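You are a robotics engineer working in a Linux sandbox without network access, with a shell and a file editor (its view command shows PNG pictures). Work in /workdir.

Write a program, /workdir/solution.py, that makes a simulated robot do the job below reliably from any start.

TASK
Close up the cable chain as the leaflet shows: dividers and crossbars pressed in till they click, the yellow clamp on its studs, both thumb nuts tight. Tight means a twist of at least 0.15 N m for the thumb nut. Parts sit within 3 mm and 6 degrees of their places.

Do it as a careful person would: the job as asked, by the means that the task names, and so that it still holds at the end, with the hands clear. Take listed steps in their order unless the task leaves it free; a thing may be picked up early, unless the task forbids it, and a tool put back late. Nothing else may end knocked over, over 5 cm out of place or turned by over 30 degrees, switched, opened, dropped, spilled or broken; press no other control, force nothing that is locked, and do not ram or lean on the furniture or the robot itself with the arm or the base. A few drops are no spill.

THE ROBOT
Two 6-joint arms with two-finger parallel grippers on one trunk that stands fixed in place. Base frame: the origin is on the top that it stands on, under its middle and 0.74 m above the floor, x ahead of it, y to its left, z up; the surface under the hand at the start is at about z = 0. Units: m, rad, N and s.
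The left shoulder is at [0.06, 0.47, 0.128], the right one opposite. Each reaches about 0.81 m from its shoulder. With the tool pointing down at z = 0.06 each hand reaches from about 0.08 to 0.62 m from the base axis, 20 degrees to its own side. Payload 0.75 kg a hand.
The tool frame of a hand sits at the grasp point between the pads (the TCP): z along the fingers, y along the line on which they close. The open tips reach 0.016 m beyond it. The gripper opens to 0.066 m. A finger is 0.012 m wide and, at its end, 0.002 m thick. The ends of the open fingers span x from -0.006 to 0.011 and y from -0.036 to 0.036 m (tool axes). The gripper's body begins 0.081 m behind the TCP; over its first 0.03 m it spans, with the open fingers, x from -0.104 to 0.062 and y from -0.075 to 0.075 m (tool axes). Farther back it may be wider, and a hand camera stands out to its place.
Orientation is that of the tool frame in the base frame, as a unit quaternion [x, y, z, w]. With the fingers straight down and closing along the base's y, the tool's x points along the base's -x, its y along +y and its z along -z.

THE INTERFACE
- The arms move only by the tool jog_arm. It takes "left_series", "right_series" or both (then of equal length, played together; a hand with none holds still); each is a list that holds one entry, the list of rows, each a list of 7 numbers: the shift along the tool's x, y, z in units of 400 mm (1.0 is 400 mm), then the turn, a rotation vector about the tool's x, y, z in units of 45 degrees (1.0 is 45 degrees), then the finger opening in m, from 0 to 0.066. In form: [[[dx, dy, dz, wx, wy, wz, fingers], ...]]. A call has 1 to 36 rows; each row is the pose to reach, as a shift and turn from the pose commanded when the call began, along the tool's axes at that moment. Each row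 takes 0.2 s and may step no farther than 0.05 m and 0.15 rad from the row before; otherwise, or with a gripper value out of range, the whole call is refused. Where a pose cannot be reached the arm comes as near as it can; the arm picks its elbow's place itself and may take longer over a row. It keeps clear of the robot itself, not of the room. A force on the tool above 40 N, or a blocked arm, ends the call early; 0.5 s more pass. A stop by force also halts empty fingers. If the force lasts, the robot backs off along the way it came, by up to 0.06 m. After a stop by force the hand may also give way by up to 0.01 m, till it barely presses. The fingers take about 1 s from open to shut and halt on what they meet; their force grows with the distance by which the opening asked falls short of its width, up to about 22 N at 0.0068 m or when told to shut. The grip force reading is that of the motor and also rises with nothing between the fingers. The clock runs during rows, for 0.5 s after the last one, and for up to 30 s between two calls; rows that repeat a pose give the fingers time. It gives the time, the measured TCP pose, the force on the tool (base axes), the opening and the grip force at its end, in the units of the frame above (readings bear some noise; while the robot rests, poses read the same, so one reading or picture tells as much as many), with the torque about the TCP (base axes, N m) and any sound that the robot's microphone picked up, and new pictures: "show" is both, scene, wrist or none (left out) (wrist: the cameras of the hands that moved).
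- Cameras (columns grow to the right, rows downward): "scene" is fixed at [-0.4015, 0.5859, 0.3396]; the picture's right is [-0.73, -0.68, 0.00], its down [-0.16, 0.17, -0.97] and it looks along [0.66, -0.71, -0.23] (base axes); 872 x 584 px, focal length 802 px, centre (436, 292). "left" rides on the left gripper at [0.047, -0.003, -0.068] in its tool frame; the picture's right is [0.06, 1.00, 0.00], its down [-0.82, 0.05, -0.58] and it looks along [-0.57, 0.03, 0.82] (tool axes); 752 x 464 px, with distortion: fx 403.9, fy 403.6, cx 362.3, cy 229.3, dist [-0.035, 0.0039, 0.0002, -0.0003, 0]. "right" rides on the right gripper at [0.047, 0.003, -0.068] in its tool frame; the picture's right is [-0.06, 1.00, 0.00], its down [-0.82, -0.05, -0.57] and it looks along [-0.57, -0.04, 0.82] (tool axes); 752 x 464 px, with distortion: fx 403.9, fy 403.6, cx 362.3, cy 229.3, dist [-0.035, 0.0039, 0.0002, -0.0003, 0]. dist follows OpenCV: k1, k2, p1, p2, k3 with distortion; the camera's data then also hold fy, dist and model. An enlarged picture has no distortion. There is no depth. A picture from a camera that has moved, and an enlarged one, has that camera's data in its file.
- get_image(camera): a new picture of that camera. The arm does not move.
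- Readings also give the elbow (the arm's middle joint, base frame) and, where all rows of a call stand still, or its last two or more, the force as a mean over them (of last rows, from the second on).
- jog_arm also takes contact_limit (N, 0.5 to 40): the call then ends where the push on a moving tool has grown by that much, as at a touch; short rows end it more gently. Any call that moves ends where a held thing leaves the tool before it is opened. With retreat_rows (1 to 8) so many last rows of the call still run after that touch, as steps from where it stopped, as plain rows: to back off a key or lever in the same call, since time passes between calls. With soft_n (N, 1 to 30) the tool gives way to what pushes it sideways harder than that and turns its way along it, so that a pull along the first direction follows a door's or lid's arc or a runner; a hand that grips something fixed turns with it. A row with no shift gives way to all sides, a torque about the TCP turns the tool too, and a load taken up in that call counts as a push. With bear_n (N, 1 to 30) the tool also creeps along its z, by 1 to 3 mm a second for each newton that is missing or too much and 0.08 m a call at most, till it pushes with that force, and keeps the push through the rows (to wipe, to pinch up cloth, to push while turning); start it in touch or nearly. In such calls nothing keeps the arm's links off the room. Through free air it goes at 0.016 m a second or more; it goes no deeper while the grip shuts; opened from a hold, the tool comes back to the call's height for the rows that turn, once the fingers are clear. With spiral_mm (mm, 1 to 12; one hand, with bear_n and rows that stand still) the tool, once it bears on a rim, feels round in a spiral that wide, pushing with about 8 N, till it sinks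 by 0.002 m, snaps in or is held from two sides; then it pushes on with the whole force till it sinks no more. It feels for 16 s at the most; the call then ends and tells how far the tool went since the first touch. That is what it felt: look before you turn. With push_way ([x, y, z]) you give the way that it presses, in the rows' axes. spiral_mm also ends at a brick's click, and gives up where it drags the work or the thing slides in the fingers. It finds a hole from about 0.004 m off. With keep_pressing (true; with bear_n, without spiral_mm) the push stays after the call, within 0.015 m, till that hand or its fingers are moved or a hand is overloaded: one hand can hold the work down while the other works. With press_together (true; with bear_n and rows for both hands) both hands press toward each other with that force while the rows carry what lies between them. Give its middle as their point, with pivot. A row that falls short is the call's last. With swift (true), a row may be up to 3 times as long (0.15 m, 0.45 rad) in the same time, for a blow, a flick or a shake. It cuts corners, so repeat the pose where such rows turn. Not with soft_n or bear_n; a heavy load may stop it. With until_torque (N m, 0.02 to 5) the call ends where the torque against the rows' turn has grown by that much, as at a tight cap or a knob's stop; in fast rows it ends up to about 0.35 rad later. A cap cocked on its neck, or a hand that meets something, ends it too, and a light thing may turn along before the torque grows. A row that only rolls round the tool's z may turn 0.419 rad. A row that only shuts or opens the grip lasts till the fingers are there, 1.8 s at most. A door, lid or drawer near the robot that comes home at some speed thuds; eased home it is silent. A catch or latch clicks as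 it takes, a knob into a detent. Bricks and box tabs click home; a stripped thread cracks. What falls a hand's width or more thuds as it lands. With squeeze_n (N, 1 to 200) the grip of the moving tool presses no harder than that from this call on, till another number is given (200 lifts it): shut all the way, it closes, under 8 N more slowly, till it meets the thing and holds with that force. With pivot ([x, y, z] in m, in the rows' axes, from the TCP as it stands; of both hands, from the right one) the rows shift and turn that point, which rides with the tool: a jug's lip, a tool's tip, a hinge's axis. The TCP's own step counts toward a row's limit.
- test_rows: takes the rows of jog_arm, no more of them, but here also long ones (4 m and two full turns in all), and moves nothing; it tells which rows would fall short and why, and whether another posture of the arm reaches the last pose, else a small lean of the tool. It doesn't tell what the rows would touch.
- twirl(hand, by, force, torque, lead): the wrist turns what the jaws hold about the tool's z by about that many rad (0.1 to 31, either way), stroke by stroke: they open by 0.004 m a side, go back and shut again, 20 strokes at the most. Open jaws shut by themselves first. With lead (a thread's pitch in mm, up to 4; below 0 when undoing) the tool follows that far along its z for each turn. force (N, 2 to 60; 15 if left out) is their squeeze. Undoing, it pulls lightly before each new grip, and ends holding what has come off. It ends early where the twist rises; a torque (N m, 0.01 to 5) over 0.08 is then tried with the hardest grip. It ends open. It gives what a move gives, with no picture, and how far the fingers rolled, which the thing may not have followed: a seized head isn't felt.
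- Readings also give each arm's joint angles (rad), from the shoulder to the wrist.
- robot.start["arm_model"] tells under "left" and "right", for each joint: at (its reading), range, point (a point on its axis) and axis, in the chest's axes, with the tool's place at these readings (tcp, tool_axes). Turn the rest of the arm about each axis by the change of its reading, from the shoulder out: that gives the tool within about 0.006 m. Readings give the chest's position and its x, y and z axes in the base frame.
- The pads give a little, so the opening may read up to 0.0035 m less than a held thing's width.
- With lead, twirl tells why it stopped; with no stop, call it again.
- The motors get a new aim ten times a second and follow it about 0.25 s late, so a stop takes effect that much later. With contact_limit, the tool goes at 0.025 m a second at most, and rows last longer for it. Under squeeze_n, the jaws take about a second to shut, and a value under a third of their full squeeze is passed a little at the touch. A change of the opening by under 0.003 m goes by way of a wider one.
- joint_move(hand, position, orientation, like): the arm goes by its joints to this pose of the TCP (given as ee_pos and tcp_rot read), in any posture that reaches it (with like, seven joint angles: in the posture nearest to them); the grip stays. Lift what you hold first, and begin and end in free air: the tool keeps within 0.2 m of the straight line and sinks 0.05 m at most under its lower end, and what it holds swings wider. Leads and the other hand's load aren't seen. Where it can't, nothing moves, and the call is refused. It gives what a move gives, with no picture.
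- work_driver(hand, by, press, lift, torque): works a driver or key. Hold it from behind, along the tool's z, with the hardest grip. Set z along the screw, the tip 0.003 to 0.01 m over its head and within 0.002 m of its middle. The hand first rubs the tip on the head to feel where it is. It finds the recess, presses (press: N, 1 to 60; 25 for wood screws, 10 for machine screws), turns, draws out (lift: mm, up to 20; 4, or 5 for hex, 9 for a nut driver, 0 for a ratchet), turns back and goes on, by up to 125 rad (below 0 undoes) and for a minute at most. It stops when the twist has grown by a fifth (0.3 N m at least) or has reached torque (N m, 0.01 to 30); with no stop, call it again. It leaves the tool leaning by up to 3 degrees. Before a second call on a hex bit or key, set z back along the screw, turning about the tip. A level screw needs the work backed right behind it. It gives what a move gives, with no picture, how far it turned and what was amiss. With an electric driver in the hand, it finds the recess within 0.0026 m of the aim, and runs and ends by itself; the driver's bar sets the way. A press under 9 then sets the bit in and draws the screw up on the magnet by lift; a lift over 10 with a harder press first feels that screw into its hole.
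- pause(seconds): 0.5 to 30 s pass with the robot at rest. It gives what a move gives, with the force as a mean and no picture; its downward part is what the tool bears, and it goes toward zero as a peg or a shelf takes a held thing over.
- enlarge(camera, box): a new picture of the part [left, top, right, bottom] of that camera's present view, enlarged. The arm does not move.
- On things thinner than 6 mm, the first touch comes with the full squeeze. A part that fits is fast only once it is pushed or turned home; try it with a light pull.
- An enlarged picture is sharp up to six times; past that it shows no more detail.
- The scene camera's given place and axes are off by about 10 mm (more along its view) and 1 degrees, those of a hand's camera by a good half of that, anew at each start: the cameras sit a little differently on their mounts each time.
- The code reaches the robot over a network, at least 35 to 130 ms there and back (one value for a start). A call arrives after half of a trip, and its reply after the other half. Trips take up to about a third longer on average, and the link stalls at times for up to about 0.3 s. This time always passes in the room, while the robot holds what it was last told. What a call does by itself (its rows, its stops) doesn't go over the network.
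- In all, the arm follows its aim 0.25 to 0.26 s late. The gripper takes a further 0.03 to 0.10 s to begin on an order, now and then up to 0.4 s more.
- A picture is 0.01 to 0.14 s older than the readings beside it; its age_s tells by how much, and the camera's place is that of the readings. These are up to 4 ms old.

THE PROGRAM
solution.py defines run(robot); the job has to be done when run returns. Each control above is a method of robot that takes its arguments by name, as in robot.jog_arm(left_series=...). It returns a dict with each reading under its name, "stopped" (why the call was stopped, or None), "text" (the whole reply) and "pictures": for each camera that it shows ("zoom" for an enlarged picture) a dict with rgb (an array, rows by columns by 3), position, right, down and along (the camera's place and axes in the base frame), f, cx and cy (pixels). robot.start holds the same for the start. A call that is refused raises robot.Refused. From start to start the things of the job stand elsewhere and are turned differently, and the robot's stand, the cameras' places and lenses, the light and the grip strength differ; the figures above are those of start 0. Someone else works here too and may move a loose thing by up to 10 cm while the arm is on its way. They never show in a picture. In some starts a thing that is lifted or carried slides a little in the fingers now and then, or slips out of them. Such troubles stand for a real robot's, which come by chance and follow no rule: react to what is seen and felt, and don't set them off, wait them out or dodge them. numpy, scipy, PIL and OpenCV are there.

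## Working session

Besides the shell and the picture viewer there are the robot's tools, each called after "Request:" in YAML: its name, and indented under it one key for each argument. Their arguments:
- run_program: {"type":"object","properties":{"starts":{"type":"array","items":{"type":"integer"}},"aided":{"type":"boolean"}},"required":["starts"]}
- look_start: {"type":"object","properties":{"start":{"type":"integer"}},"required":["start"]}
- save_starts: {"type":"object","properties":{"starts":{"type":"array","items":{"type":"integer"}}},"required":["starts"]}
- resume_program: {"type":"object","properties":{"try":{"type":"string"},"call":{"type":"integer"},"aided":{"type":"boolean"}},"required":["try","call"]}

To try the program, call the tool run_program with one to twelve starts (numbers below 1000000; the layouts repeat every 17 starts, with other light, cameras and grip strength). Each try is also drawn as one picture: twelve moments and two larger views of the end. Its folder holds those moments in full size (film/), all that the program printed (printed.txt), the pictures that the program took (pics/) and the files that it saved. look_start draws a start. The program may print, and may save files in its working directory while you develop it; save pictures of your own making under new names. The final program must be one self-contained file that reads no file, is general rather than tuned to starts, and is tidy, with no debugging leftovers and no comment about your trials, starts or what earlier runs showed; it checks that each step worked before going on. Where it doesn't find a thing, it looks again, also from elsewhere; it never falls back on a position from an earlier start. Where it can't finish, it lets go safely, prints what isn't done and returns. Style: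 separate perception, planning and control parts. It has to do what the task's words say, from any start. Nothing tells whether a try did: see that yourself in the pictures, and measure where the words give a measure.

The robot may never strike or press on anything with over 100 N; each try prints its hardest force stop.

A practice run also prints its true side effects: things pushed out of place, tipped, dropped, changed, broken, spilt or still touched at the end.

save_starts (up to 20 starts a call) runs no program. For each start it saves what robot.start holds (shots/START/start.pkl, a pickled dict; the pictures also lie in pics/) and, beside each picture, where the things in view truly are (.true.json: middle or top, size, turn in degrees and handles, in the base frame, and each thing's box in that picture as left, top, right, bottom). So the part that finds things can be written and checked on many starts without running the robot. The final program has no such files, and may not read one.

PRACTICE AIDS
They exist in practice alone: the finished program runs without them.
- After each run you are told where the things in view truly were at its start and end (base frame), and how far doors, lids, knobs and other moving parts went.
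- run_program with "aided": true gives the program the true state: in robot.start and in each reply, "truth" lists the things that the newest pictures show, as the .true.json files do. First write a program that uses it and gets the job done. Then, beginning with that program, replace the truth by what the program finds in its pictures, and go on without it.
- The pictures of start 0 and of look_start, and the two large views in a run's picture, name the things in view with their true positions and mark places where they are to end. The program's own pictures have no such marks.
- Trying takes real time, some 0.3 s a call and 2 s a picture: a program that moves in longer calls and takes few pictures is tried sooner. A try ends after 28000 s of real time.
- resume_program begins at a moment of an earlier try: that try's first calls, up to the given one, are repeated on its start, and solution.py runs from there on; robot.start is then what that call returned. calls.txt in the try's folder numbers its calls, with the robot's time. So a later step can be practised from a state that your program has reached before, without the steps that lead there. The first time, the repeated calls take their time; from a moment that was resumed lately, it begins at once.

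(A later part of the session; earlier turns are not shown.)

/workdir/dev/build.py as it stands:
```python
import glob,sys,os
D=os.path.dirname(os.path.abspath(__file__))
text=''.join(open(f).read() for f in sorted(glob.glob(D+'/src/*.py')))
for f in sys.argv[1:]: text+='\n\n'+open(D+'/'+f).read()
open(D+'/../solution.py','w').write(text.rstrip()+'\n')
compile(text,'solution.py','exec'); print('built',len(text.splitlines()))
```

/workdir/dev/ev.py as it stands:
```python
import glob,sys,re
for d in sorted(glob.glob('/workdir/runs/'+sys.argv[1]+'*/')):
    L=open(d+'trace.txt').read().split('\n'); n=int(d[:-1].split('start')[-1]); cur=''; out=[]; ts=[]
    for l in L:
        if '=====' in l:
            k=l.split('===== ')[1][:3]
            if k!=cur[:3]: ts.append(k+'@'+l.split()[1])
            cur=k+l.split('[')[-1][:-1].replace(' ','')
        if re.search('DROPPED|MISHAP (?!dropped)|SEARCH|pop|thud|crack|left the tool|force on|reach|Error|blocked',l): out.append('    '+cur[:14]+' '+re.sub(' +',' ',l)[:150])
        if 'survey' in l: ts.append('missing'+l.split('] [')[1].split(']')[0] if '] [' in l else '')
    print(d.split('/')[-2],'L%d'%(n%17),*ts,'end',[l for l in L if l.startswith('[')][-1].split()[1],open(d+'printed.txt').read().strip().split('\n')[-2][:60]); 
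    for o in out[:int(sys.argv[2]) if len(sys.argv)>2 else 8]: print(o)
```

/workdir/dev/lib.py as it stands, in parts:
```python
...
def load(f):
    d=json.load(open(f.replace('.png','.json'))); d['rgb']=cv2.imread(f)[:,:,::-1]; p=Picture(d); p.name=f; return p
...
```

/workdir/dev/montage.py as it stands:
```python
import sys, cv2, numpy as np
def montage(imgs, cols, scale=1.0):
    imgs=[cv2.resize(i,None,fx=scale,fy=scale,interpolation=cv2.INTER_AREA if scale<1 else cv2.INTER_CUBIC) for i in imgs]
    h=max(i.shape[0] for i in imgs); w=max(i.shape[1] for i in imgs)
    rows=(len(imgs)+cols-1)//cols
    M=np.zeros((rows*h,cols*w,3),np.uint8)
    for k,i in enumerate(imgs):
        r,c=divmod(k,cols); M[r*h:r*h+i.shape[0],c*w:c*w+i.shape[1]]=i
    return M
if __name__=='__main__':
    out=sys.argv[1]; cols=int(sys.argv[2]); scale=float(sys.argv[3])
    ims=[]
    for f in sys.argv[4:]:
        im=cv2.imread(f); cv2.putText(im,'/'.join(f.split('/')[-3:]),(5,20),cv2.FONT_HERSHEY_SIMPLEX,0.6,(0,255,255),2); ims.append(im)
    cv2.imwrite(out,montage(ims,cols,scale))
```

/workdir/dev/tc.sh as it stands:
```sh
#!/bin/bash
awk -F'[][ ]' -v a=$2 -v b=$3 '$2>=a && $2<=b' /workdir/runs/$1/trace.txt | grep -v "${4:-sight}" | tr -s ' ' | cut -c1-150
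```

```bash
cd /workdir/dev; cat t51.py sl.py t42.py rp.py lay.py | head -120; ls /workdir/shots /workdir/runs | head -80; python3 ev.py 049 10
```

```text
import glob,re,sys,numpy as np
n=0; rows=[]
for d in sorted(sum([glob.glob('/workdir/runs/%s*/trace.txt'%a) for a in sys.argv[1:]],[])):
    L=open(d).read().split('\n'); held=False; kind=''; ap=''; ev=[]; tips=''
    def flush():
        global ev
        if ev and kind=='cro': print(d.split('/')[-2][:3],d.split('start')[-1].split('/')[0],ap,tips,gap,*ev[:2])
        ev=[]
    for l in L:
        l=re.sub(' +',' ',l).replace('[ ','[')
        if '=====' in l: flush(); kind=l.split('===== ')[1][:3]; held=False
        if 'approach' in l and 'cost' in l: flush(); ap=re.sub(r'\] approach|cost |margin|final|part|p\d+','',l); tips=''
        if 'sink' in l and 'tips' in l and not held: tips=l[l.index('tips'):]
        if 'picked' in l: held=True; n+=kind=='cro'; gap=l[l.index('gap'):]
        if re.search('release|RECOVER',l): held=False
        if 'left the tool' in l and '!' in l or 'slipped out' in l: ev.append('OUT@%s %s'%(l.split(' ')[0][1:],re.search('row \d+|$',l).group(0)))
        if 'cannot see' in l: ev.append('UNSEEN')
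        m=re.search(r'fit .* change \[(.*)\]',l)
        if held and m:
            v=np.array(m.group(1).split(),float)
            if np.abs(v[:3]).max()>3.5 or np.abs(v[3:5]).max()>7: ev.append('@%s%s'%(l.split(' ')[0][1:],v.round().astype(int)))
print(n,'picks')
import glob,re,sys,numpy as np
for d in sorted(glob.glob('/workdir/runs/0[3-9]*/trace.txt')):
    L=open(d).read().split('\n'); out=[]; held=False; n=0; kind=''
    for l in L:
        if '=====' in l: kind=l.split('===== ')[1][:3]
        if 'picked' in l: held=True; n+=1
        if re.search('release|RECOVER',l): held=False
        if 'left the tool' in l and '!' in l or 'slipped out' in l: out.append('%s#%d:OUT'%(kind,n))
        m=re.search(r'fit .* change \[(.*)\]',l)
        if held and m:
            v=np.array(m.group(1).split(),float)
            if np.abs(v[:3]).max()>2.6 or np.abs(v[3:5]).max()>4: out.append('%s#%d:%s'%(kind,n,v.round().astype(int)))
    if out: print(d.split('/')[-2],*out[:7])
from t41 import *
rng=np.random.default_rng(int(sys.argv[1]))
for k in range(int(sys.argv[2])):
    n=rng.integers(17); B,arms,P=setup(n); t=time.time()
    kind=[DIVIDERS,NUTS][int(sys.argv[3])]
    if kind is DIVIDERS:
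        i=rng.integers(6); fit_div(B,i); part=B.of(DIVIDERS)[0]; seat=SEATS[kind][i]
        x=rng.choice([rng.uniform(-115,-85),rng.uniform(-25,25),rng.uniform(-230,-195),rng.uniform(85,95)]); y=rng.uniform(-160,110); lev=24 if abs(x)<50 else 0
        part.placed=shift(x*MM,y*MM,lev*MM)@turn(z=rng.uniform(0,360))@kind.rests[0][0]
    else:
        for kk in (DIVIDERS,CROSSBARS,CLAMPS):
            for p,q in zip(B.of(kk),SEATS[kk]): p.placed=q; B.loose.remove(p); B.fitted.append(p)
        part=B.of(NUTS)[0]; seat=SEATS[kind][k%2]; x,y=rng.uniform(-120,100),rng.uniform(-380,-290)
        part.placed=shift(x*MM,y*MM)@turn(z=rng.uniform(0,360))@kind.rests[rng.choice([1,3])][0]
    if clearance(carry(part.placed,kind.model.surface)+[0,0,.001],B.known([part]),.01)<0: continue
    print(n,(part.placed[:3,3]*1000).round(),'top dir',round(np.degrees(np.arctan2(*part.placed[1::-1,2]))),'tilt',round(tilt(part.placed)))
    for _ in range(4):
        plan=P.delivery([part],seat); print('     ',show(plan),'%.0fs'%(time.time()-t))
        if not plan or plan.final: break
        part.placed=plan.goal
from lay import *
KINDS=list(SEATS)
class FR: pass
_src=open(D+'/spy.py').read(); exec(_src[_src.index('def restore'):_src.index('def keep')])
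class Run:
    def __init__(s,name):
        s.dir=glob.glob('/workdir/runs/'+name+'*')[0]; s.n=int(s.dir.split('start')[-1])
        s.snaps=[x for x in pickle.load(open(s.dir+'/snaps.pkl','rb')) if x['tag']=='pic']
        fs=sorted(glob.glob(s.dir+'/pics/*.png')); s.files=fs[len(fs)-len(s.snaps):]
        R=FR(); R.start=pickle.load(open(f'/workdir/shots/{s.n%17}/start.pkl','rb')); s.job=Job(R)
    def view(s,p):
        """state just after picture p (1-based) was taken, and its view"""
        st=s.snaps[p-1]; restore(s.job,st); w=s.job.workers[s.job.arms[SIDES.index(st['side'])]]
        return w,View(w.eye,load(s.files[p-1]))
def crop(view,model,placed,known,size=170,scale=4,draw=True):
    g=view.ground; c=view.picture.project(carry(g@placed,np.zeros(3)))
    im=overlay(view.picture,[(model,g@placed)]+view.before_camera(known),g,which=(0,) if draw else (),scale=scale)
    x0=int(np.clip(c[0]-size/2,0,752-size)); y0=int(np.clip(c[1]-size/2,0,464-size))
    return im[y0*scale:(y0+size)*scale,x0*scale:(x0+size)*scale]
from lib import *
KN={'hose clamp':CLAMPS,'hose divider':DIVIDERS,'crossbar':CROSSBARS,'thumb nut':NUTS}
def alltruth(n):
    T={}
    for f in glob.glob(f'/workdir/shots/{n}/pics/*.true.json'):
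        for t in json.load(open(f))['things']: T[t['name'],tuple(t['centre'])]=t
    return list(T.values())
def layout(n):
    truth=alltruth(n%17)
    d=np.array([t['centre'] for t in truth if 'divider' in t['name']]); W=shift(d[0,0]+.15,d[:,1].mean())
    return W,truth
if __name__=='__main__':
  for n in range(17):
    W,truth=layout(n); s='%d (%d,%d) '%(n,*(W[:2,3]*1000).round())
    for x in truth:
        if 'divider' in x['name']: continue
        P=inverse(W)@shift(*x['centre'])@turn(z=x['yaw'])
        if 'leaf' in x['name']: P=P@turn(z=90)@shift(x=-.0965)
        s+=' %s(%d,%d,%d|%d%s)'%({'hose clamp':'C','crossbar':'B','thumb nut':'N'}.get(x['name'],'L'),*(P[:3,3]*1000).round(),round(heading(P)),'' if not x['tilt'] else ' t%d'%x['tilt'])
    print(s)
/workdir/runs:
002_start1
003_start4
004_start4
005_start4
006_start10
006_start15
007_start4
008_start4
009_start1
010_start1
011_start1
012_start1
013_start1
014_start1
014_start2
015_start1
016_start1
017_start1
018_start1
019_start1
020_start1
021_start1
022_start1
023_start1
023_start18
024_start1
024_start18
025_start1
026_start1
027_start1
028_start0
028_start4
029_start102
029_start103
029_start104
029_start105
029_start106
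029_start107
029_start108
029_start109
029_start110
030_start111
030_start112
030_start113
030_start114
030_start115
030_start116
030_start117
030_start118
031_start120
031_start121
031_start125
031_start128
032_start120
032_start121
032_start125
033_start137
033_start138
033_start141
033_start142
033_start145
033_start147
034_start137
035_start154
035_start155
035_start156
035_start158
035_start160
035_start161
035_start162
035_start163
035_start165
035_start166
035_start167
035_start169
036_start16
037_start173
037_start178
037_start179
049_start217 L13 missing0, 0, 0, 0 div@68s cro@258s end 569s Not fitted: 1 crossbar(s), 1 clamp(s), 2 thumb nut(s).
    cro0.90.50. [306 458s p64] MISHAP missed the crossbar
    cro0.90.50. [313 464s p65] MISHAP a crossbar is not where it was
    cro0.90.50. [317 471s p65] SEARCH crossbar [-180.1 252.7 7.6]
    cro0.90.50. [338 538s p72] MISHAP a crossbar is not where it was
    cro0.90.50. [346 555s p73] MISHAP a crossbar is not where it was
049_start218 L14 missing0, 0, 0, 0 div@68s cro@244s cla@511s thu@539s end 810s The cable chain is closed up.
049_start219 L15 missing0, 0, 0, 0 div@67s cro@252s cla@569s thu@602s end 881s The cable chain is closed up.
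    cro0.-90.50. [274 403s p57] MISHAP the crossbar does not go in
049_start220 L16 missing0, 0, 0, 0 div@68s cro@254s end 517s Not fitted: 1 crossbar(s), 1 clamp(s), 2 thumb nut(s).
    cro0.30.50. [272 389s p55] ! left hand out of reach, approached as far as the arm can: row 2 (row 2: the arm would meet the robot's body; short by 0.011 m and 0.0
    cro0.30.50. [273 390s p55] MISHAP left arm is held up
    cro0.30.50. [286 397s p56] ! left hand out of reach, approached as far as the arm can: row 2 (row 2: the arm would meet the robot's body; short by 0.005 m and 0.0
    cro0.30.50. [289 399s p57] ! left hand out of reach, approached as far as the arm can: row 2 (row 2: the arm would meet the robot's body; short by 0.013 m and 0.0
    cro0.30.50. [290 400s p57] MISHAP left arm is held up
    cro0.30.50. [302 408s p58] ! left hand out of reach, approached as far as the arm can: row 2 (row 2: the arm would meet the robot's body; short by 0.023 m and 0.0
    cro0.30.50. [303 409s p58] MISHAP left arm is held up
    cro0.30.50. [317 417s p59] ! left hand out of reach, approached as far as the arm can: row 2 (row 2: the arm would meet the robot's body; short by 0.012 m and 0.0
    cro0.30.50. [318 418s p59] MISHAP left arm is held up
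    cro0.90.50. [330 431s p60] ! left hand out of reach, approached as far as the arm can: row 3 (row 3: the arm would meet the robot's body; short by 0.017 m and 0.0
049_start222 L1 missing0, 0, 0, 0 div@67s cro@251s cla@543s thu@577s end 867s The cable chain is closed up.
    cro0.-90.50. [209 338s p47] MISHAP a crossbar is not where it was
    cro0.90.50. [307 463s p63] ! left hand out of reach, approached as far as the arm can: row 15 (row 15: the arm would meet the robot's body; short by 0.01 m and 0.
    cro0.90.50. [310 465s p64] ! left hand out of reach, approached as far as the arm can: row 1 (row 1: the arm would meet the robot's body; short by 0.022 m and 0.0
    cro0.90.50. [311 466s p64] MISHAP left arm is held up
    cro0.90.50. [369 522s p73] MISHAP the crossbar does not go in
    cro0.90.50. [373 526s p73] SEARCH crossbar [-6.9 87.9 58. ]
049_start223 L2 missing0, 0, 0, 0 div@70s cro@277s cla@678s thu@732s end 992s The cable chain is closed up.
    cro0.-90.50. [298 460s p58] MISHAP the crossbar does not go in
    cro0.90.50. [404 634s p77] MISHAP a crossbar is not where it was
    cla0.-215.25. [454 695s p85] ! stopped in row 9 (right hand): the held thing left the tool; the commanded pose is now the None
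    cla0.-215.25. [455 696s p85] MISHAP right arm stopped in row 9 (right hand): the held thing left the tool; the commanded pose is now the measured one
    cla0.-215.25. [458 699s p85] SEARCH clamp [-202.1 -235. 94.2]
049_start224 L3 missing0, 0, 0, 0 div@66s cro@244s cla@476s thu@502s end 794s The cable chain is closed up.
049_start225 L4 missing0, 0, 1, 0 div@66s cro@242s end 576s Not fitted: 1 crossbar(s), 1 clamp(s), 2 thumb nut(s).
    cro0.90.50. [308 442s p62] MISHAP cannot see the crossbar in the fingers
    cro0.90.50. [309 444s p62] ! stopped in row 7 (left hand): the held thing left the tool; the commanded pose is now the None
    cro0.90.50. [310 445s p62] MISHAP left arm stopped in row 7 (left hand): the held thing left the tool; the commanded pose is now the measured one
    cro0.90.50. [313 448s p62] SEARCH crossbar [-111.4 23.8 93.1]
    cro0.90.50. [325 480s p66] MISHAP missed the crossbar
    cro0.90.50. [338 494s p69] MISHAP missed the crossbar
    cro0.90.50. [414 570s p80] MISHAP the crossbar does not go home
```

```bash
cd /workdir/dev; cp -r src src_051; python3 build.py >/dev/null; python3 lay.py; cat lib.py | head -40; cat t41.py
```

```text
0 (355,-25)  C(-101,-416,9|-126) B(-219,254,4|34) B(-139,332,12|2) B(-95,255,9|-2 t5) B(-3,333,12|-1) B(75,267,9|2 t6) N(98,-15,8|101) N(56,-240,9|-167) L(145,11,133|3)
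1 (355,25)  C(-256,-307,9|-81) B(-216,312,4|14) B(-107,333,12|0) B(-55,327,12|1) B(112,283,4|-27) B(37,330,12|-2) N(27,-323,8|81) N(-85,-294,8|-156) L(107,-69,133|0)
2 (305,-25)  C(-203,-256,9|-128) B(-220,287,4|25) B(-107,333,12|0) B(-55,327,12|1) B(-3,333,12|-1) B(119,361,4|1) N(3,-345,8|-35) N(-92,-99,8|-129) L(125,-3,133|2)
3 (405,25)  C(-17,-401,9|-56) B(-230,294,4|-36) B(-107,333,12|0) B(-65,330,12|2) B(-3,333,12|-1) B(136,287,4|9) N(-243,-102,8|117) L(106,-46,133|-2)
4 (355,25)  C(72,-84,9|0) B(-229,318,4|11) B(-96,331,12|0) B(-49,331,12|-2) B(-3,333,12|-1) B(121,315,4|-10) N(-63,-318,8|-153) N(-237,-64,8|-16) L(139,-49,133|0)
5 (405,-25)  C(-173,-224,9|117) B(-188,238,4|27) B(-102,327,12|0) B(-55,327,12|1) B(-1,331,12|3) B(79,266,9|1 t7) N(-289,50,8|146) N(-308,-213,8|-167) L(113,-63,133|-6)
6 (405,25)  C(-167,-273,9|5) B(-239,316,4|33) B(-116,332,12|3) B(-55,327,12|1) B(-3,329,12|-2) B(125,298,4|-17) N(-109,38,8|-90) N(-91,-152,8|20) L(97,-11,133|6)
7 (355,-25)  C(-185,-318,9|172) B(-270,313,4|6) B(-189,277,10|-22 t7) B(-55,327,12|1) B(-6,327,12|-2) B(150,332,4|-8) N(54,-342,8|-16) N(-150,-195,8|9)
8 (405,125)  C(-285,-306,9|62) B(-253,194,4|23) B(-176,267,9|-10 t6) B(-56,329,12|2) B(113,232,4|0) B(93,368,4|22) N(82,-35,8|-88) N(14,-362,8|-150) L(142,-25,133|0)
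9 (405,75)  C(-175,-263,9|-16) B(-255,230,4|15) B(-168,268,10|-4 t6) B(-55,327,12|1) B(-15,327,12|1) B(108,284,4|-13) N(-8,-305,8|-55) N(-2,-423,8|15) L(104,-113,133|6)
10 (305,-75)  C(-90,-262,9|-164) B(-244,324,4|-12) B(-107,333,12|0) B(-48,329,12|2) B(-4,331,12|-4) B(175,297,4|-4) N(75,-16,8|-8) N(30,-310,8|-176) L(140,9,133|-1)
11 (405,-25)  C(78,-381,9|159) B(-253,316,4|-37) B(-107,333,12|0) B(-45,333,12|1) B(-3,333,12|-1) B(145,339,4|7) N(-74,-300,8|-158) N(-75,-381,8|131) L(134,-29,133|2)
12 (305,25)  C(-86,-418,9|39) B(-263,230,4|2) B(-122,328,12|-2) B(-55,330,12|0) B(-3,333,12|-1) B(169,299,4|-11) N(135,-433,8|-75) N(-234,-71,8|128) L(106,-127,133|-5)
13 (355,25)  C(-1,-346,9|-51) B(-180,253,8|22 t23) B(-107,333,12|0) B(-69,329,12|0) B(-3,333,12|-1) B(175,194,4|-4) N(-94,-281,8|166) N(-283,-112,8|166) L(139,-98,133|1)
14 (405,-75)  C(-270,-190,9|-175) B(-187,248,4|27) B(-107,333,12|0) B(-55,327,12|1) B(-3,333,12|-1) B(134,278,4|14) N(-31,-389,8|135) N(-227,-49,8|106)
15 (405,25)  C(-195,-283,9|-75) B(-161,256,9|10 t5) B(-107,333,12|0) B(-55,327,12|1) B(-3,333,12|-1) B(171,291,4|-12) N(-86,-29,8|50) N(51,-381,8|102) L(119,-7,133|-1)
16 (305,75)  C(141,-374,9|-160) B(-233,243,4|24) B(-107,333,12|0) B(-63,328,12|1) B(-3,333,12|-1) B(118,292,4|-13) N(65,-310,8|99) N(89,-102,8|-125) L(149,-68,133|1)
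import glob, json, pickle, os, sys, time
D=os.path.dirname(os.path.abspath(__file__))
for f in sorted(glob.glob(D+'/src/*.py')):
    exec(compile(open(f).read(),f,'exec'))
exec(open(D+'/geo.py').read())
from montage import montage
np.set_printoptions(precision=2,suppress=True,linewidth=220)
def load(f):
    d=json.load(open(f.replace('.png','.json'))); d['rgb']=cv2.imread(f)[:,:,::-1]; p=Picture(d); p.name=f; return p
def overlay(pic,things,ground,which=(0,),scale=2,reach=3):
    im=cv2.resize(np.clip(pic.rgb[:,:,::-1],0,255).astype(np.uint8),None,fx=scale,fy=scale,interpolation=cv2.INTER_CUBIC)
    for w in which:
        o=Outline(pic,things,ground,w,spacing=4)
        if not len(o.points): continue
        px=pic.project(carry(things[w][1],o.points)); fo,we,_=o.match(pic,things[w][1],reach); fo=np.where(we>0,np.abs(fo),9).min(1); we=we.max(1)
        for p,e,wt in zip(px,fo,we):
            pass; c=(0,0,255) if wt==0 else (0,255,0) if e<1 else (0,255,255)
            cv2.circle(im,tuple(int(round(x*16)) for x in (p+0.5)*scale-0.5),int(16*max(1,scale*0.6)),c,-1,cv2.LINE_AA,4)
    return im
def render(pic,things,ground,step=2):
    u,v=np.meshgrid(np.arange(0,pic.width,step),np.arange(0,pic.height,step))
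    h=Hits(pic.rays(np.stack([u,v],-1).reshape(-1,2)),things,ground)
    return (np.exp(h.expected())-12).reshape(u.shape+(3,))[:,:,::-1].clip(0,255).astype(np.uint8)
def tw(t): v=twist_of(t); return np.r_[v[:3]*1000,np.degrees(v[3:])]
from t18 import *
def show(plan):
    if not plan: return 'NONE'
    H=plan.goal@inverse(plan.grip); G=plan.grasp
    return '%s cost %.1f m%d pick yaw %d lean %d tilt %d -> put yaw %d lean %d at %s tilt %d'%(plan.arm.side,plan.cost,plan.margin*1000,heading(G@DOWN),lean(G),tilt(G@DOWN),heading(H@DOWN),lean(H),(plan.goal[:3,3]*1000).round(),tilt(plan.goal))
def fit_div(B,n=6):
    for p,q in list(zip(B.of(DIVIDERS),SEATS[DIVIDERS]))[:n]: p.placed=q; B.loose.remove(p); B.fitted.append(p)
if __name__=='__main__':
    B,arms,P=setup(0); fit_div(B); t=time.time()
    w=P.in_the_way(CLAMPS,SEATS[CLAMPS][0]); print(len(w),show(P.set_aside(w)),time.time()-t)
    B,arms,P=setup(4); fit_div(B); t=time.time()
    c=B.of(CLAMPS); print(show(P.delivery(c,SEATS[CLAMPS][0])),time.time()-t); a,h,way=P.freeing(c[0]); print(a.side,heading(h@DOWN),lean(h),way[:3,3],time.time()-t)
    c[0].placed=way@c[0].placed; print(show(P.delivery(c,SEATS[CLAMPS][0])),time.time()-t)
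```

Request:
look_start:
  start: 16

```text
time_s: 0.0
left_ee_pos: [0.3352, 0.1134, 0.2315]
left_tcp_rot: [0.001, 1.0, 0.005, -0.004]
left_wrist_force: [-0.4, 0.2, 0.3]
left_moment: [0.0, -0.05, 0.02]
left_finger_gap: 0.066
left_finger_force: 0.0
left_joint angles: [0.913, 0.339, 0.0, 1.1, 0.002, 1.717, 0.911]
left_elbow: [0.1551, 0.347, 0.391]
right_ee_pos: [0.3365, -0.1102, 0.231]
right_tcp_rot: [-0.001, 1.0, -0.005, -0.003]
right_wrist_force: [-0.4, 0.2, -0.2]
right_moment: [-0.02, 0.04, 0.0]
right_finger_gap: 0.066
right_finger_force: 0.0
right_joint angles: [0.916, 0.353, 0.0, 1.079, 0.0, 1.724, 0.915]
right_elbow: [0.1568, -0.344, 0.3892]
chest position: [-0.0002, -0.0, 0.1281]
chest axes: [[1.0, 0.0, 0.0], [0.0, 1.0, 0.0], [0.0, 0.0, 1.0]]
pictures: runs/052_start16/pics/000_scene.png, runs/052_start16/pics/000_right.png, runs/052_start16/pics/000_left.png
```

View /workdir/runs/052_start16/pics/000_scene.png

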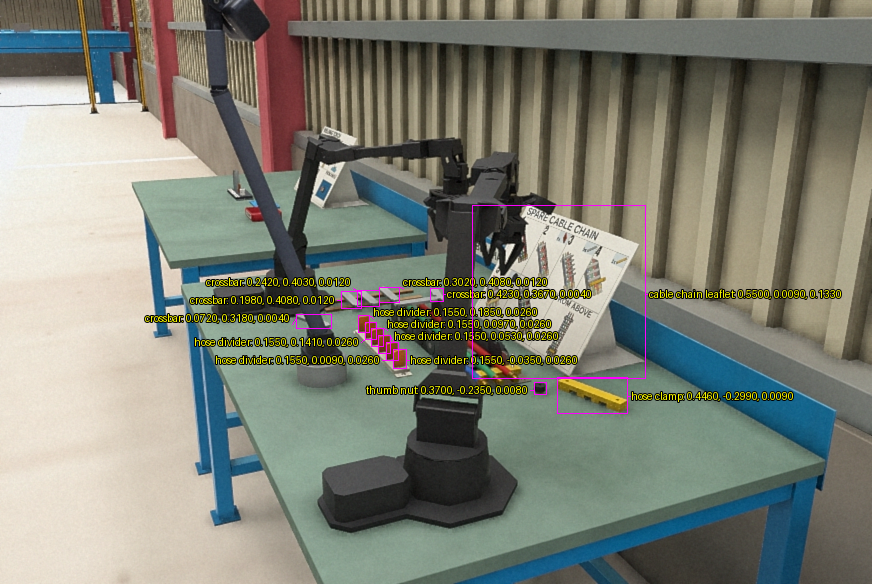

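```bash
cd /workdir/dev; cat t18.py; python3 t51.py 03 04 | cut -c1-200; ./tc.sh 049_start220 262 335 "sight\|NONE" | head -70
```

```text
from lay import *
class FR: pass
Arm.meets_itself=lambda a,h:(q:=a.posture(h)) is not None and (q[2]>2.6 or q[2]>2.5 and clearance(carry(a.calibration.station@h,BODY),[(ROBOT,np.eye(4))],.1)<.025)
def setup(n):
    W,truth=layout(n); st=pickle.load(open(f'/workdir/shots/{n%17}/start.pkl','rb')); R=FR(); R.start=st
    cal=Calibration({h:Kinematics(st['arm_model'][h],st['chest position']) for h in SIDES}); cal.first_guess=W
    arms=[Arm(R,h,cal,Ear()) for h in SIDES]; B=Bench(cal)
    for x in truth:
        P=inverse(W)@shift(*x['centre'])@turn(z=x['yaw'])
        if 'leaf' in x['name']: B.leaflet=P@turn(z=90)@shift(x=-.0965); B.leaflet[2,3]=0
        else: B.loose.append(Part(KN[x['name']],P))
    return B,arms,Planner(B,arms)
def lean(H): return round(np.degrees(np.arcsin(H[2,0])))
if __name__=='__main__':
  for n in map(int,sys.argv[1:]):
    B,arms,P=setup(n); s='%d '%n; t=time.time()
    for kind,seats in SEATS.items():
        if kind is DIVIDERS:
            for p,q in zip(B.of(kind),seats): p.placed=q; B.loose.remove(p); B.fitted.append(p)
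            continue
        s+=' |'
        for seat in seats:
            for _ in range(3):
                parts=[p for p in B.loose if p.kind is kind]
                plan=P.delivery(parts,seat) if parts else None
                if not plan: s+=' NONE'; break
                H=plan.goal@inverse(plan.grip)
                s+=' %s%s%.1f%s%s'%(plan.arm.side[0],'' if plan.final else '~',plan.cost,'/l%d'%lean(H) if lean(H) else '','/m%d'%round(plan.margin*1000) if plan.margin<.005 else '')
                plan.part.placed=plan.goal
                if plan.final: B.loose.remove(plan.part); B.fitted.append(plan.part); break
            if kind is NUTS:
                a,h,st=P.strokes(seat[:3,3]+[0,0,.002]); s+=' (%s %d %d)'%(a.side[0],heading(h@DOWN),np.degrees(st))
    print(s,'t %.1f'%(time.time()-t))
035 154 [299 431s  left 5.0  6  False  [-216.1 311.9 4.2] yaw -76>-90 lean 0 tips [-147.7 11.5 13.2] F [1.1 -2.4 14.8] gap 20.9 [-1.5 0. 0.4 0. -0.1 0. ] @309[  0   0   2 -17  -1   0]
035 155 [230 335s  right 3.0  6  True  [-151. 44.6 13.7] yaw 90>180 lean 0 tips [0.4 -89.2 53.5] F [-2.1 -3.1 7.5] gap 20.8 [-0.8 0. -2. 0. -0.2 0. ] @240[ 0 -2 -8  2  0  0]
035 155 [284 410s  right 0.4  6  True  [-150.5 34.5 23.2] yaw 90>0 lean 0 tips [-0.8 -149.2 53.3] F [-3.5 -3.5 11. ] gap 20.8 [-1.7 0. -4.1 0. -0.3 0. ] @294[  0 -10  -8  -2   0   0]
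035 158 [197 309s  left 0.4  6  True  [-188. 238.5 5.3] yaw -63>0 lean 0  gap 0.0 [-0.9 0. 0.2 0. -0.2 0. ] OUT@206 row 1
035 158 [232 356s  left 3.2  6  True  [-187.3 239.3 3.8] yaw -63>0 lean -20  gap 20.9 [0.2 -0. 1.5 -0. -0.3 0. ] OUT@241 row 9
035 169 [242 338s  left 1.5  6  True  [-233.9 243.9 2. ] yaw -66>180 lean 0 tips [4.6 -90.4 49.1] F [-5.7 12.7 8. ] gap 21.0 [0.5 0. 2. 0. 0.3 0. ] @252[  0   2   2 -16   0   1]
037 186 [207 304s  left 0.6  6  True  [-4.1 333.6 9. ] yaw 89>180 lean 0  gap 0.0 [0.2 0. 1. 0. -0.1 0. ] OUT@216 row 1
037 186 [303 414s  left 1.8  6  True  [-233.9 243.6 4.7] yaw -66>180 lean 10  gap 21.1 [0.8 0. 1.5 0. 0. 0. ] @313[  0  -6   2 -17   0   0] @315[  1   5  14 -24   1   2]
038 190 [343 461s  left 1.0  6  True  [-230.8 296.1 1.9] yaw 54>0 lean 0 tips [-243.8 275.5 0.9] F [-2.4 4.1 1.2] gap 21.1 [0. 0. -1. 0. 0.4 0. ] @356[0 5 0 0 0 0]
039 204 [164 254s  left 3.9  6  False  [-95.3 255.8 8. ] yaw -93>0 lean 0  gap 21.1 [-0.6 0. 1.4 0. -0. 0. ] OUT@173 row 7
039 208 [160 240s  left 4.0  6  False  [-49. 331.6 12.3] yaw -92>0 lean 0  gap 20.8 [-0.4 0. 1.6 0. 0.1 0. ] OUT@169 row 7
039 208 [352 471s  left 2.8  6  True  [-230. 319.2 2.1] yaw -79>0 lean 10 tips [-2. 89.1 54.1] F [3.7 -4.2 8.4] gap 20.8 [1.2 0. 1.1 0. 0. 0. ] @362[ -1   1  10 -20   0   3] @364[  0   5   0 -12   0  
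046 214 [368 526s  left 3.3  6  True  [-240.4 322.8 0. ] yaw -102>0 lean 0 tips [1. 90.7 54.4] F [-1.9 2.2 4. ] gap 21.0 [0.7 0. 0.8 0. -0.3 0. ] @381[ 0  4  0  0 -1  0]
049 222 [318 469s  left 2.2  6  True  [-215.4 310.4 2.7] yaw -76>0 lean 0 tips [-217.2 316.2 2.1] F [-2.2 1.9 3.7] gap 20.9 [-0.5 0. 0.4 0. -0.5 0. ] @329[  1  -1  -2 -22   0   1] @331[ -1   0   6 -21
049 225 [297 425s  left 2.9  6  True  [-228.9 315.1 2.4] yaw -79>0 lean 10 tips [-231.8 321.9 2.2] F [-1.5 8.4 10.9] gap 20.8 [-0.3 0. 0.8 0. -1. 0. ] UNSEEN OUT@309 row 7
224 picks
[262 378s p54] move l off [ 1.1 -0. 1.6] bias [ 0. -3. 1. -0. 2. 2.]
[263 379s p54] aim 0 calls [0.7 0.8 0. ]
[264 380s p54] sink 9.5 0N tips [ 1.2 -29.3 57.4] F [-2.3 5.1 0.1]
[265 381s p54] ! heard: snap
[265 381s p54] sink 1.0 6N tips [ 0.5 -28.8 53.7] F [-3.9 6.9 3.9]
[266 382s p54] move l off [-0.2 1.1 -0.2] bias [ 0. -3. -0. -0. 2. 2.]
[266 382s p54] ===== crossbar [ 0. 30. 50.]
[267 382s p54] self-collision [-242.4 264.4 15.4]
[268 382s p54] self-collision [-225. 225. 15.]
[269 382s p54] approach left cost 2.0 margin 6 final True part [-105.8 330.9 6.5] yaw -90>0 lean 0
[270 388s p54] move l off [0.7 0.7 1.6] bias [ 3. -3. 1. -0. 0. 4.]
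[271 388s p55] fit crossbar 0.89 244 at [-107.3 332.4 11.3] change [-1.3 1.4 5. 1.5 2.4 0.4]
[272 389s p55] ! left hand out of reach, approached as far as the arm can: row 2 (row 2: the arm would meet the robot's body; short by 0.011 m and 0.0
[273 390s p55] MISHAP left arm is held up
[273 390s p55] RECOVER
[277 393s p55] move l off [-1.2 0.1 -1.2] bias [ 3. -2. -1. -0. 1. 4.]
[277 393s p55] ===== crossbar [ 0. 30. 50.]
[278 393s p55] self-collision [-242.4 264.4 15.4]
[280 393s p55] self-collision [-107.2 311. 25.5]
[282 393s p55] self-collision [-107.2 308.2 25.7]
[283 393s p55] approach left cost 1.9 margin 6 final True part [-107.3 332.4 11.3] yaw -90>180 lean 10
[284 396s p55] move l off [ 0.7 -0.8 0.6] bias [ 2. -2. -0. -0. 1. 2.]
[285 396s p56] fit crossbar 0.80 236 at [-107. 332.2 11. ] change [ 0.3 -0.2 -0.3 -0.6 -0.2 0. ]
[286 397s p56] ! left hand out of reach, approached as far as the arm can: row 2 (row 2: the arm would meet the robot's body; short by 0.005 m and 0.0
[287 398s p56] move l off [ 1.1 7.9 18.9] bias [-1. -5. -4. -0. 3. 0.]
[288 398s p57] fit crossbar 0.88 277 at [-106.8 332. 11.7] change [ 0.2 -0.2 0.7 0.3 0.2 -0.1]
[289 399s p57] ! left hand out of reach, approached as far as the arm can: row 2 (row 2: the arm would meet the robot's body; short by 0.013 m and 0.0
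[290 400s p57] MISHAP left arm is held up
[290 400s p57] RECOVER
[294 404s p57] move l off [-1.3 -0. 0.7] bias [-1. -3. -4. 1. 1. -3.]
[294 404s p57] ===== crossbar [ 0. 30. 50.]
[295 404s p57] self-collision [-242.4 264.4 15.4]
[297 404s p57] self-collision [-106.8 310.6 25.9]
[299 404s p57] self-collision [-106.8 307.8 26.2]
[299 404s p57] approach left cost 2.0 margin 6 final True part [-106.8 332. 11.7] yaw -90>180 lean -10
[300 407s p57] move l off [1.1 0.5 2. ] bias [-2. -3. -3. 2. 1. -4.]
[301 407s p58] fit crossbar 0.80 201 at [-107.4 331.9 11.4] change [-0.5 -0.1 -0.3 0.3 0.7 0.1]
[302 408s p58] ! left hand out of reach, approached as far as the arm can: row 2 (row 2: the arm would meet the robot's body; short by 0.023 m and 0.0
[303 409s p58] MISHAP left arm is held up
[303 409s p58] RECOVER
[307 413s p58] move l off [0.6 0.6 1. ] bias [-2. -2. -2. 2. 1. -1.]
[307 413s p58] ===== crossbar [ 0. 30. 50.]
[310 413s p58] self-collision [-107.1 310.5 25.6]
[311 413s p58] self-collision [-107.1 307.6 25.8]
[312 413s p58] self-collision [-107.1 313.2 24.9]
[314 413s p58] approach left cost 2.2 margin 6 final True part [-107.4 331.9 11.4] yaw -90>0 lean 0
[315 416s p58] move l off [ 0.3 -0.6 2.1] bias [-1. 2. -1. 1. -0. -1.]
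[316 416s p59] fit crossbar 0.82 253 at [-107.4 332.7 11.2] change [-0.1 0.8 -0.2 -0.4 -0.3 0. ]
[317 417s p59] ! left hand out of reach, approached as far as the arm can: row 2 (row 2: the arm would meet the robot's body; short by 0.012 m and 0.0
[318 418s p59] MISHAP left arm is held up
[318 418s p59] RECOVER
[322 421s p59] move l off [-0.7 0.8 0.4] bias [-1. 2. -1. 1. -2. -1.]
[322 421s p59] ===== crossbar [ 0. 90. 50.]
[323 421s p59] self-collision [-242.4 264.4 15.4]
[325 421s p59] self-collision [-107.2 311.4 25.5]
[326 421s p59] self-collision [-107.2 308.5 25.7]
[327 421s p59] approach left cost 2.1 margin 6 final True part [-107.4 332.7 11.2] yaw 90>0 lean 10
[328 429s p59] move l off [0.1 0.4 1. ] bias [-1. 3. -0. 0. -3. -1.]
[329 429s p60] fit crossbar 0.81 239 at [-108.9 333.6 11.2] change [-1.5 0.9 -0.1 1.9 -1.5 -0. ]
[330 431s p60] ! left hand out of reach, approached as far as the arm can: row 3 (row 3: the arm would meet the robot's body; short by 0.017 m and 0.0
[331 431s p60] move l off [ 1. -7.6 15.3] bias [ 0. -1. -3. 1. -2. 1.]
[332 431s p61] fit crossbar 0.88 284 at [-108.6 333. 11.7] change [ 0.3 -0.5 0.6 -0.3 1. 0. ]
[333 432s p61] ! left hand out of reach, approached as far as the arm can: row 1 (row 1: the arm would meet the robot's body; short by 0.006 m and 0.0
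[334 433s p61] MISHAP left arm is held up
[334 433s p61] RECOVER/workdir/dev/t51.py:16: SyntaxWarning: invalid escape sequence '\d'
  if 'left the tool' in l and '!' in l or 'slipped out' in l: ev.append('OUT@%s %s'%(l.split(' ')[0][1:],re.search('row \d+|$',l).group(0)))
```

```bash
cd /workdir/dev; ./tc.sh 049_start225 290 312 "sight\|NONE"; ls /workdir/runs/049_start225/pics | sed -n 60,70p; cat montage.py; cat lg.py
```

```text
[290 420s p59] move l off [-1.5 1.1 1.3] bias [-0. 3. -8. 1. 4. -1.]
[292 422s p59] aim 1 calls [-0.4 -0.2 0. ]
[293 423s p59] sink 9.7 0N tips [-0.3 29.7 57. ] F [-3.5 4.5 0.3]
[294 424s p59] ! heard: snap
[294 424s p59] sink 1.0 6N tips [-0.8 29.8 54.1] F [-2. 1.8 6.6]
[295 425s p59] move l off [ 0.3 -0.5 -0.2] bias [-0. 3. -7. 1. 4. -1.]
[295 425s p59] ===== crossbar [ 0. 90. 50.]
[296 425s p59] self-collision [-230.1 319.8 16.1]
[297 425s p59] approach left cost 2.9 margin 6 final True part [-228.9 315.1 2.4] yaw -79>0 lean 10
[298 430s p59] move l off [0.2 0.3 1.3] bias [ 1. 3. -6. 1. 3. -1.]
[299 430s p60] fit crossbar 0.99 207 at [-229.4 316.9 3.1] change [-0.2 1.7 0.8 4.9 2. 0.2]
[300 432s p60] move l off [ 0.7 -0.8 2.5] bias [ 3. 6. -5. 1. -1. 1.]
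[301 432s p61] fit crossbar 0.90 269 at [-229.6 315.9 3.1] change [-0.4 -1. 0.1 0.9 0.7 -0.1]
[302 433s p61] move l off [-0.3 -0.4 1.1] bias [ 3. 7. -4. 1. -3. 1.]
[303 434s p61] sink 2.1 0N tips [-231.8 321.9 2.2] F [-1.5 8.4 10.9]
[306 437s p61] move l off [-0.7 -1.8 -0.7] bias [ 3. 4. -2. 1. -2. 1.]
[306 437s p61] picked gap 20.8 [-0.3 0. 0.8 0. -1. 0. ]
[307 442s p61] move l off [-1.6 -0.5 -2.8] bias [ 2. 4. -2. 1. -2. 1.]
[308 442s p62] MISHAP cannot see the crossbar in the fingers
[308 442s p62] RECOVER
[308 442s p62] lay_down
[309 444s p62] ! stopped in row 7 (left hand): the held thing left the tool; the commanded pose is now the None
[310 445s p62] MISHAP left arm stopped in row 7 (left hand): the held thing left the tool; the commanded pose is now the measured one
129_right.png
131_right.json
131_right.png
141_right.json
141_right.png
143_right.json
143_right.png
150_right.json
150_right.png
152_right.json
152_right.png
import sys, cv2, numpy as np
def montage(imgs, cols, scale=1.0):
    imgs=[cv2.resize(i,None,fx=scale,fy=scale,interpolation=cv2.INTER_AREA if scale<1 else cv2.INTER_CUBIC) for i in imgs]
    h=max(i.shape[0] for i in imgs); w=max(i.shape[1] for i in imgs)
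    rows=(len(imgs)+cols-1)//cols
    M=np.zeros((rows*h,cols*w,3),np.uint8)
    for k,i in enumerate(imgs):
        r,c=divmod(k,cols); M[r*h:r*h+i.shape[0],c*w:c*w+i.shape[1]]=i
    return M
if __name__=='__main__':
    out=sys.argv[1]; cols=int(sys.argv[2]); scale=float(sys.argv[3])
    ims=[]
    for f in sys.argv[4:]:
        im=cv2.imread(f); cv2.putText(im,'/'.join(f.split('/')[-3:]),(5,20),cv2.FONT_HERSHEY_SIMPLEX,0.6,(0,255,255),2); ims.append(im)
    cv2.imwrite(out,montage(ims,cols,scale))
import pickle,sys,glob,numpy as np
np.set_printoptions(precision=1,suppress=True,linewidth=200)
L=pickle.load(open(glob.glob('/workdir/runs/'+sys.argv[1]+'*')[0]+'/log.pkl','rb'))
for k in range(int(sys.argv[2]),int(sys.argv[3])+1):
    n,kw,r=L[k-1]
    if n!='jog_arm': print(k,n); continue
    h='left' if 'left_series' in kw else 'right'; rows=np.array(kw[h+'_series'][0])*[400,400,400,45,45,45,1000]
    print(k,h[0],len(rows),rows[-1],'pos',np.array(r[h+'_ee_pos'])*1000,'F',r[h+'_wrist_force'],'gap',r[h+'_finger_gap'],'q',np.round(r[h+'_joint angles'],2).tolist(),r['stopped'] or '',[l for l in r['text'].split('\n') if not l.startswith(('left','right','chest','time'))])
```

```bash
cd /workdir/runs/049_start225/pics; python3 ../../../dev/montage.py /tmp/m.png 2 1.0 299_left.png 301_left.png 308_left.png $(ls *.png | awk -F_ '$1>312' | head -1); cd ../../../dev; python3 lg.py 049_start225 304 307 | cut -c1-260
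```

```text
304 l 1 [-1.1 -0.3 -1.9 -0.2 -0.3 -0.3 33.8] pos [126.4 340.8  17.7] F [-0.7, 7.8, 3.2] gap 0.0343 q [1.14, -0.25, 0.0, 2.64, -0.04, 0.96, -0.15]  []
305 l 1 [0. 0. 0. 0. 0. 0. 0.] pos [126.1 340.5  17.7] F [-0.6, 1.6, 2.2] gap 0.0208 q [1.14, -0.25, 0.0, 2.64, -0.04, 0.96, -0.15]  []
306 l 4 [  1.5  -0.5 -24.2  -0.   -0.9  -0.2   0. ] pos [125.4 338.8  37.1] F [1.1, -0.9, -7.6] gap 0.0208 q [1.15, -0.31, 0.0, 2.61, -0.03, 1.06, -0.15]  []
307 l 19 [-252.9  166.6 -106.7   14.5    1.   -77.4    0. ] pos [354.2 115.8  94.6] F [-0.4, -0.3, 1.8] gap 0.0211 q [0.82, 0.51, 0.0, 1.3, 0.14, 1.48, 0.85]  [][ WARN:0@0.012] global loadsave.cpp:275 findDecoder imread_('299_left.png'): can't open/read file: check file path/integrity
[ WARN:0@0.013] global loadsave.cpp:275 findDecoder imread_('301_left.png'): can't open/read file: check file path/integrity
Traceback (most recent call last):
  File "/workdir/runs/049_start225/pics/../../../dev/montage.py", line 15, in <module>
    cv2.imwrite(out,montage(ims,cols,scale))
                    ~~~~~~~^^^^^^^^^^^^^^^^
  File "/workdir/runs/049_start225/pics/../../../dev/montage.py", line 3, in montage
    imgs=[cv2.resize(i,None,fx=scale,fy=scale,interpolation=cv2.INTER_AREA if scale<1 else cv2.INTER_CUBIC) for i in imgs]
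          ~~~~~~~~~~^^^^^^^^^^^^^^^^^^^^^^^^^^^^^^^^^^^^^^^^^^^^^^^^^^^^^^^^^^^^^^^^^^^^^^^^^^^^^^^^^^^^^^^
cv2.error: OpenCV(4.12.0) /io/opencv/modules/imgproc/src/resize.cpp:4208: error: (-215:Assertion failed) !ssize.empty() in function 'resize'
```

View /tmp/m.png

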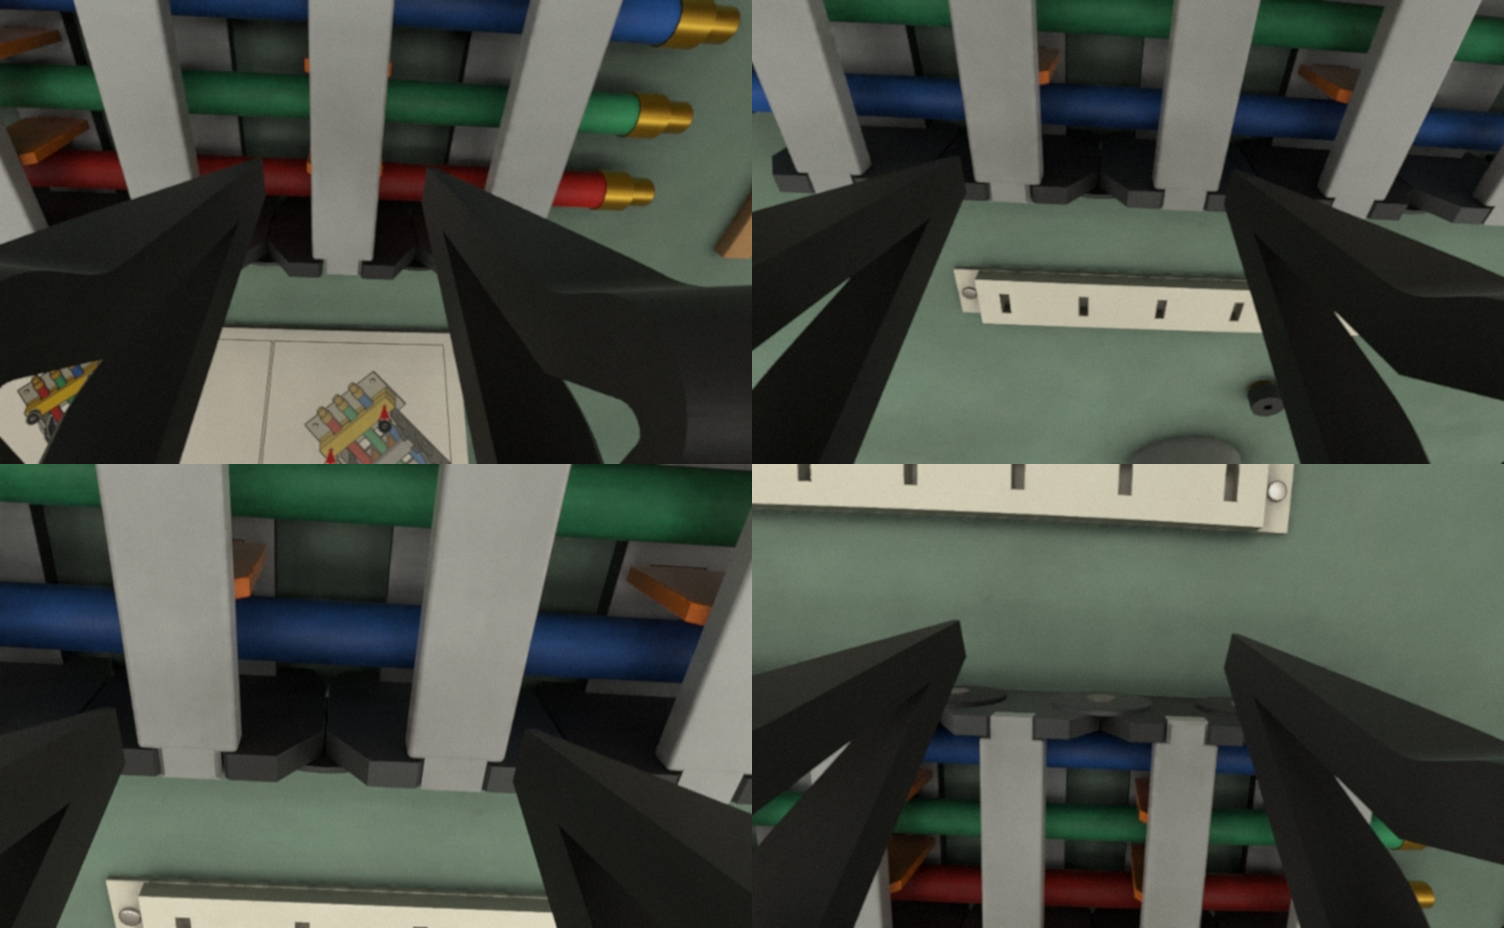

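```bash
cd /workdir/dev; cat > pm.py <<'E'
import sys,glob,cv2,pickle
from montage import montage
ims=[]
for a in sys.argv[2:]:
    run,p=a.split(':'); d=glob.glob('/workdir/runs/'+run+'*')[0]
    n=len([x for x in pickle.load(open(d+'/snaps.pkl','rb')) if x['tag']=='pic']); fs=sorted(glob.glob(d+'/pics/*.png')); fs=fs[len(fs)-n:]
    for k in p.split(','):
        im=cv2.imread(fs[int(k)-1]); cv2.putText(im,run[-6:]+' p'+k,(5,20),cv2.FONT_HERSHEY_SIMPLEX,0.6,(0,255,255),2); ims.append(im)
cv2.imwrite('/tmp/m.png',montage(ims,2 if len(ims)<5 else 3,float(sys.argv[1])))
E
python3 pm.py 0.9 049_start225:60,61,62 049_start220:55
```

```text
(no output)
```

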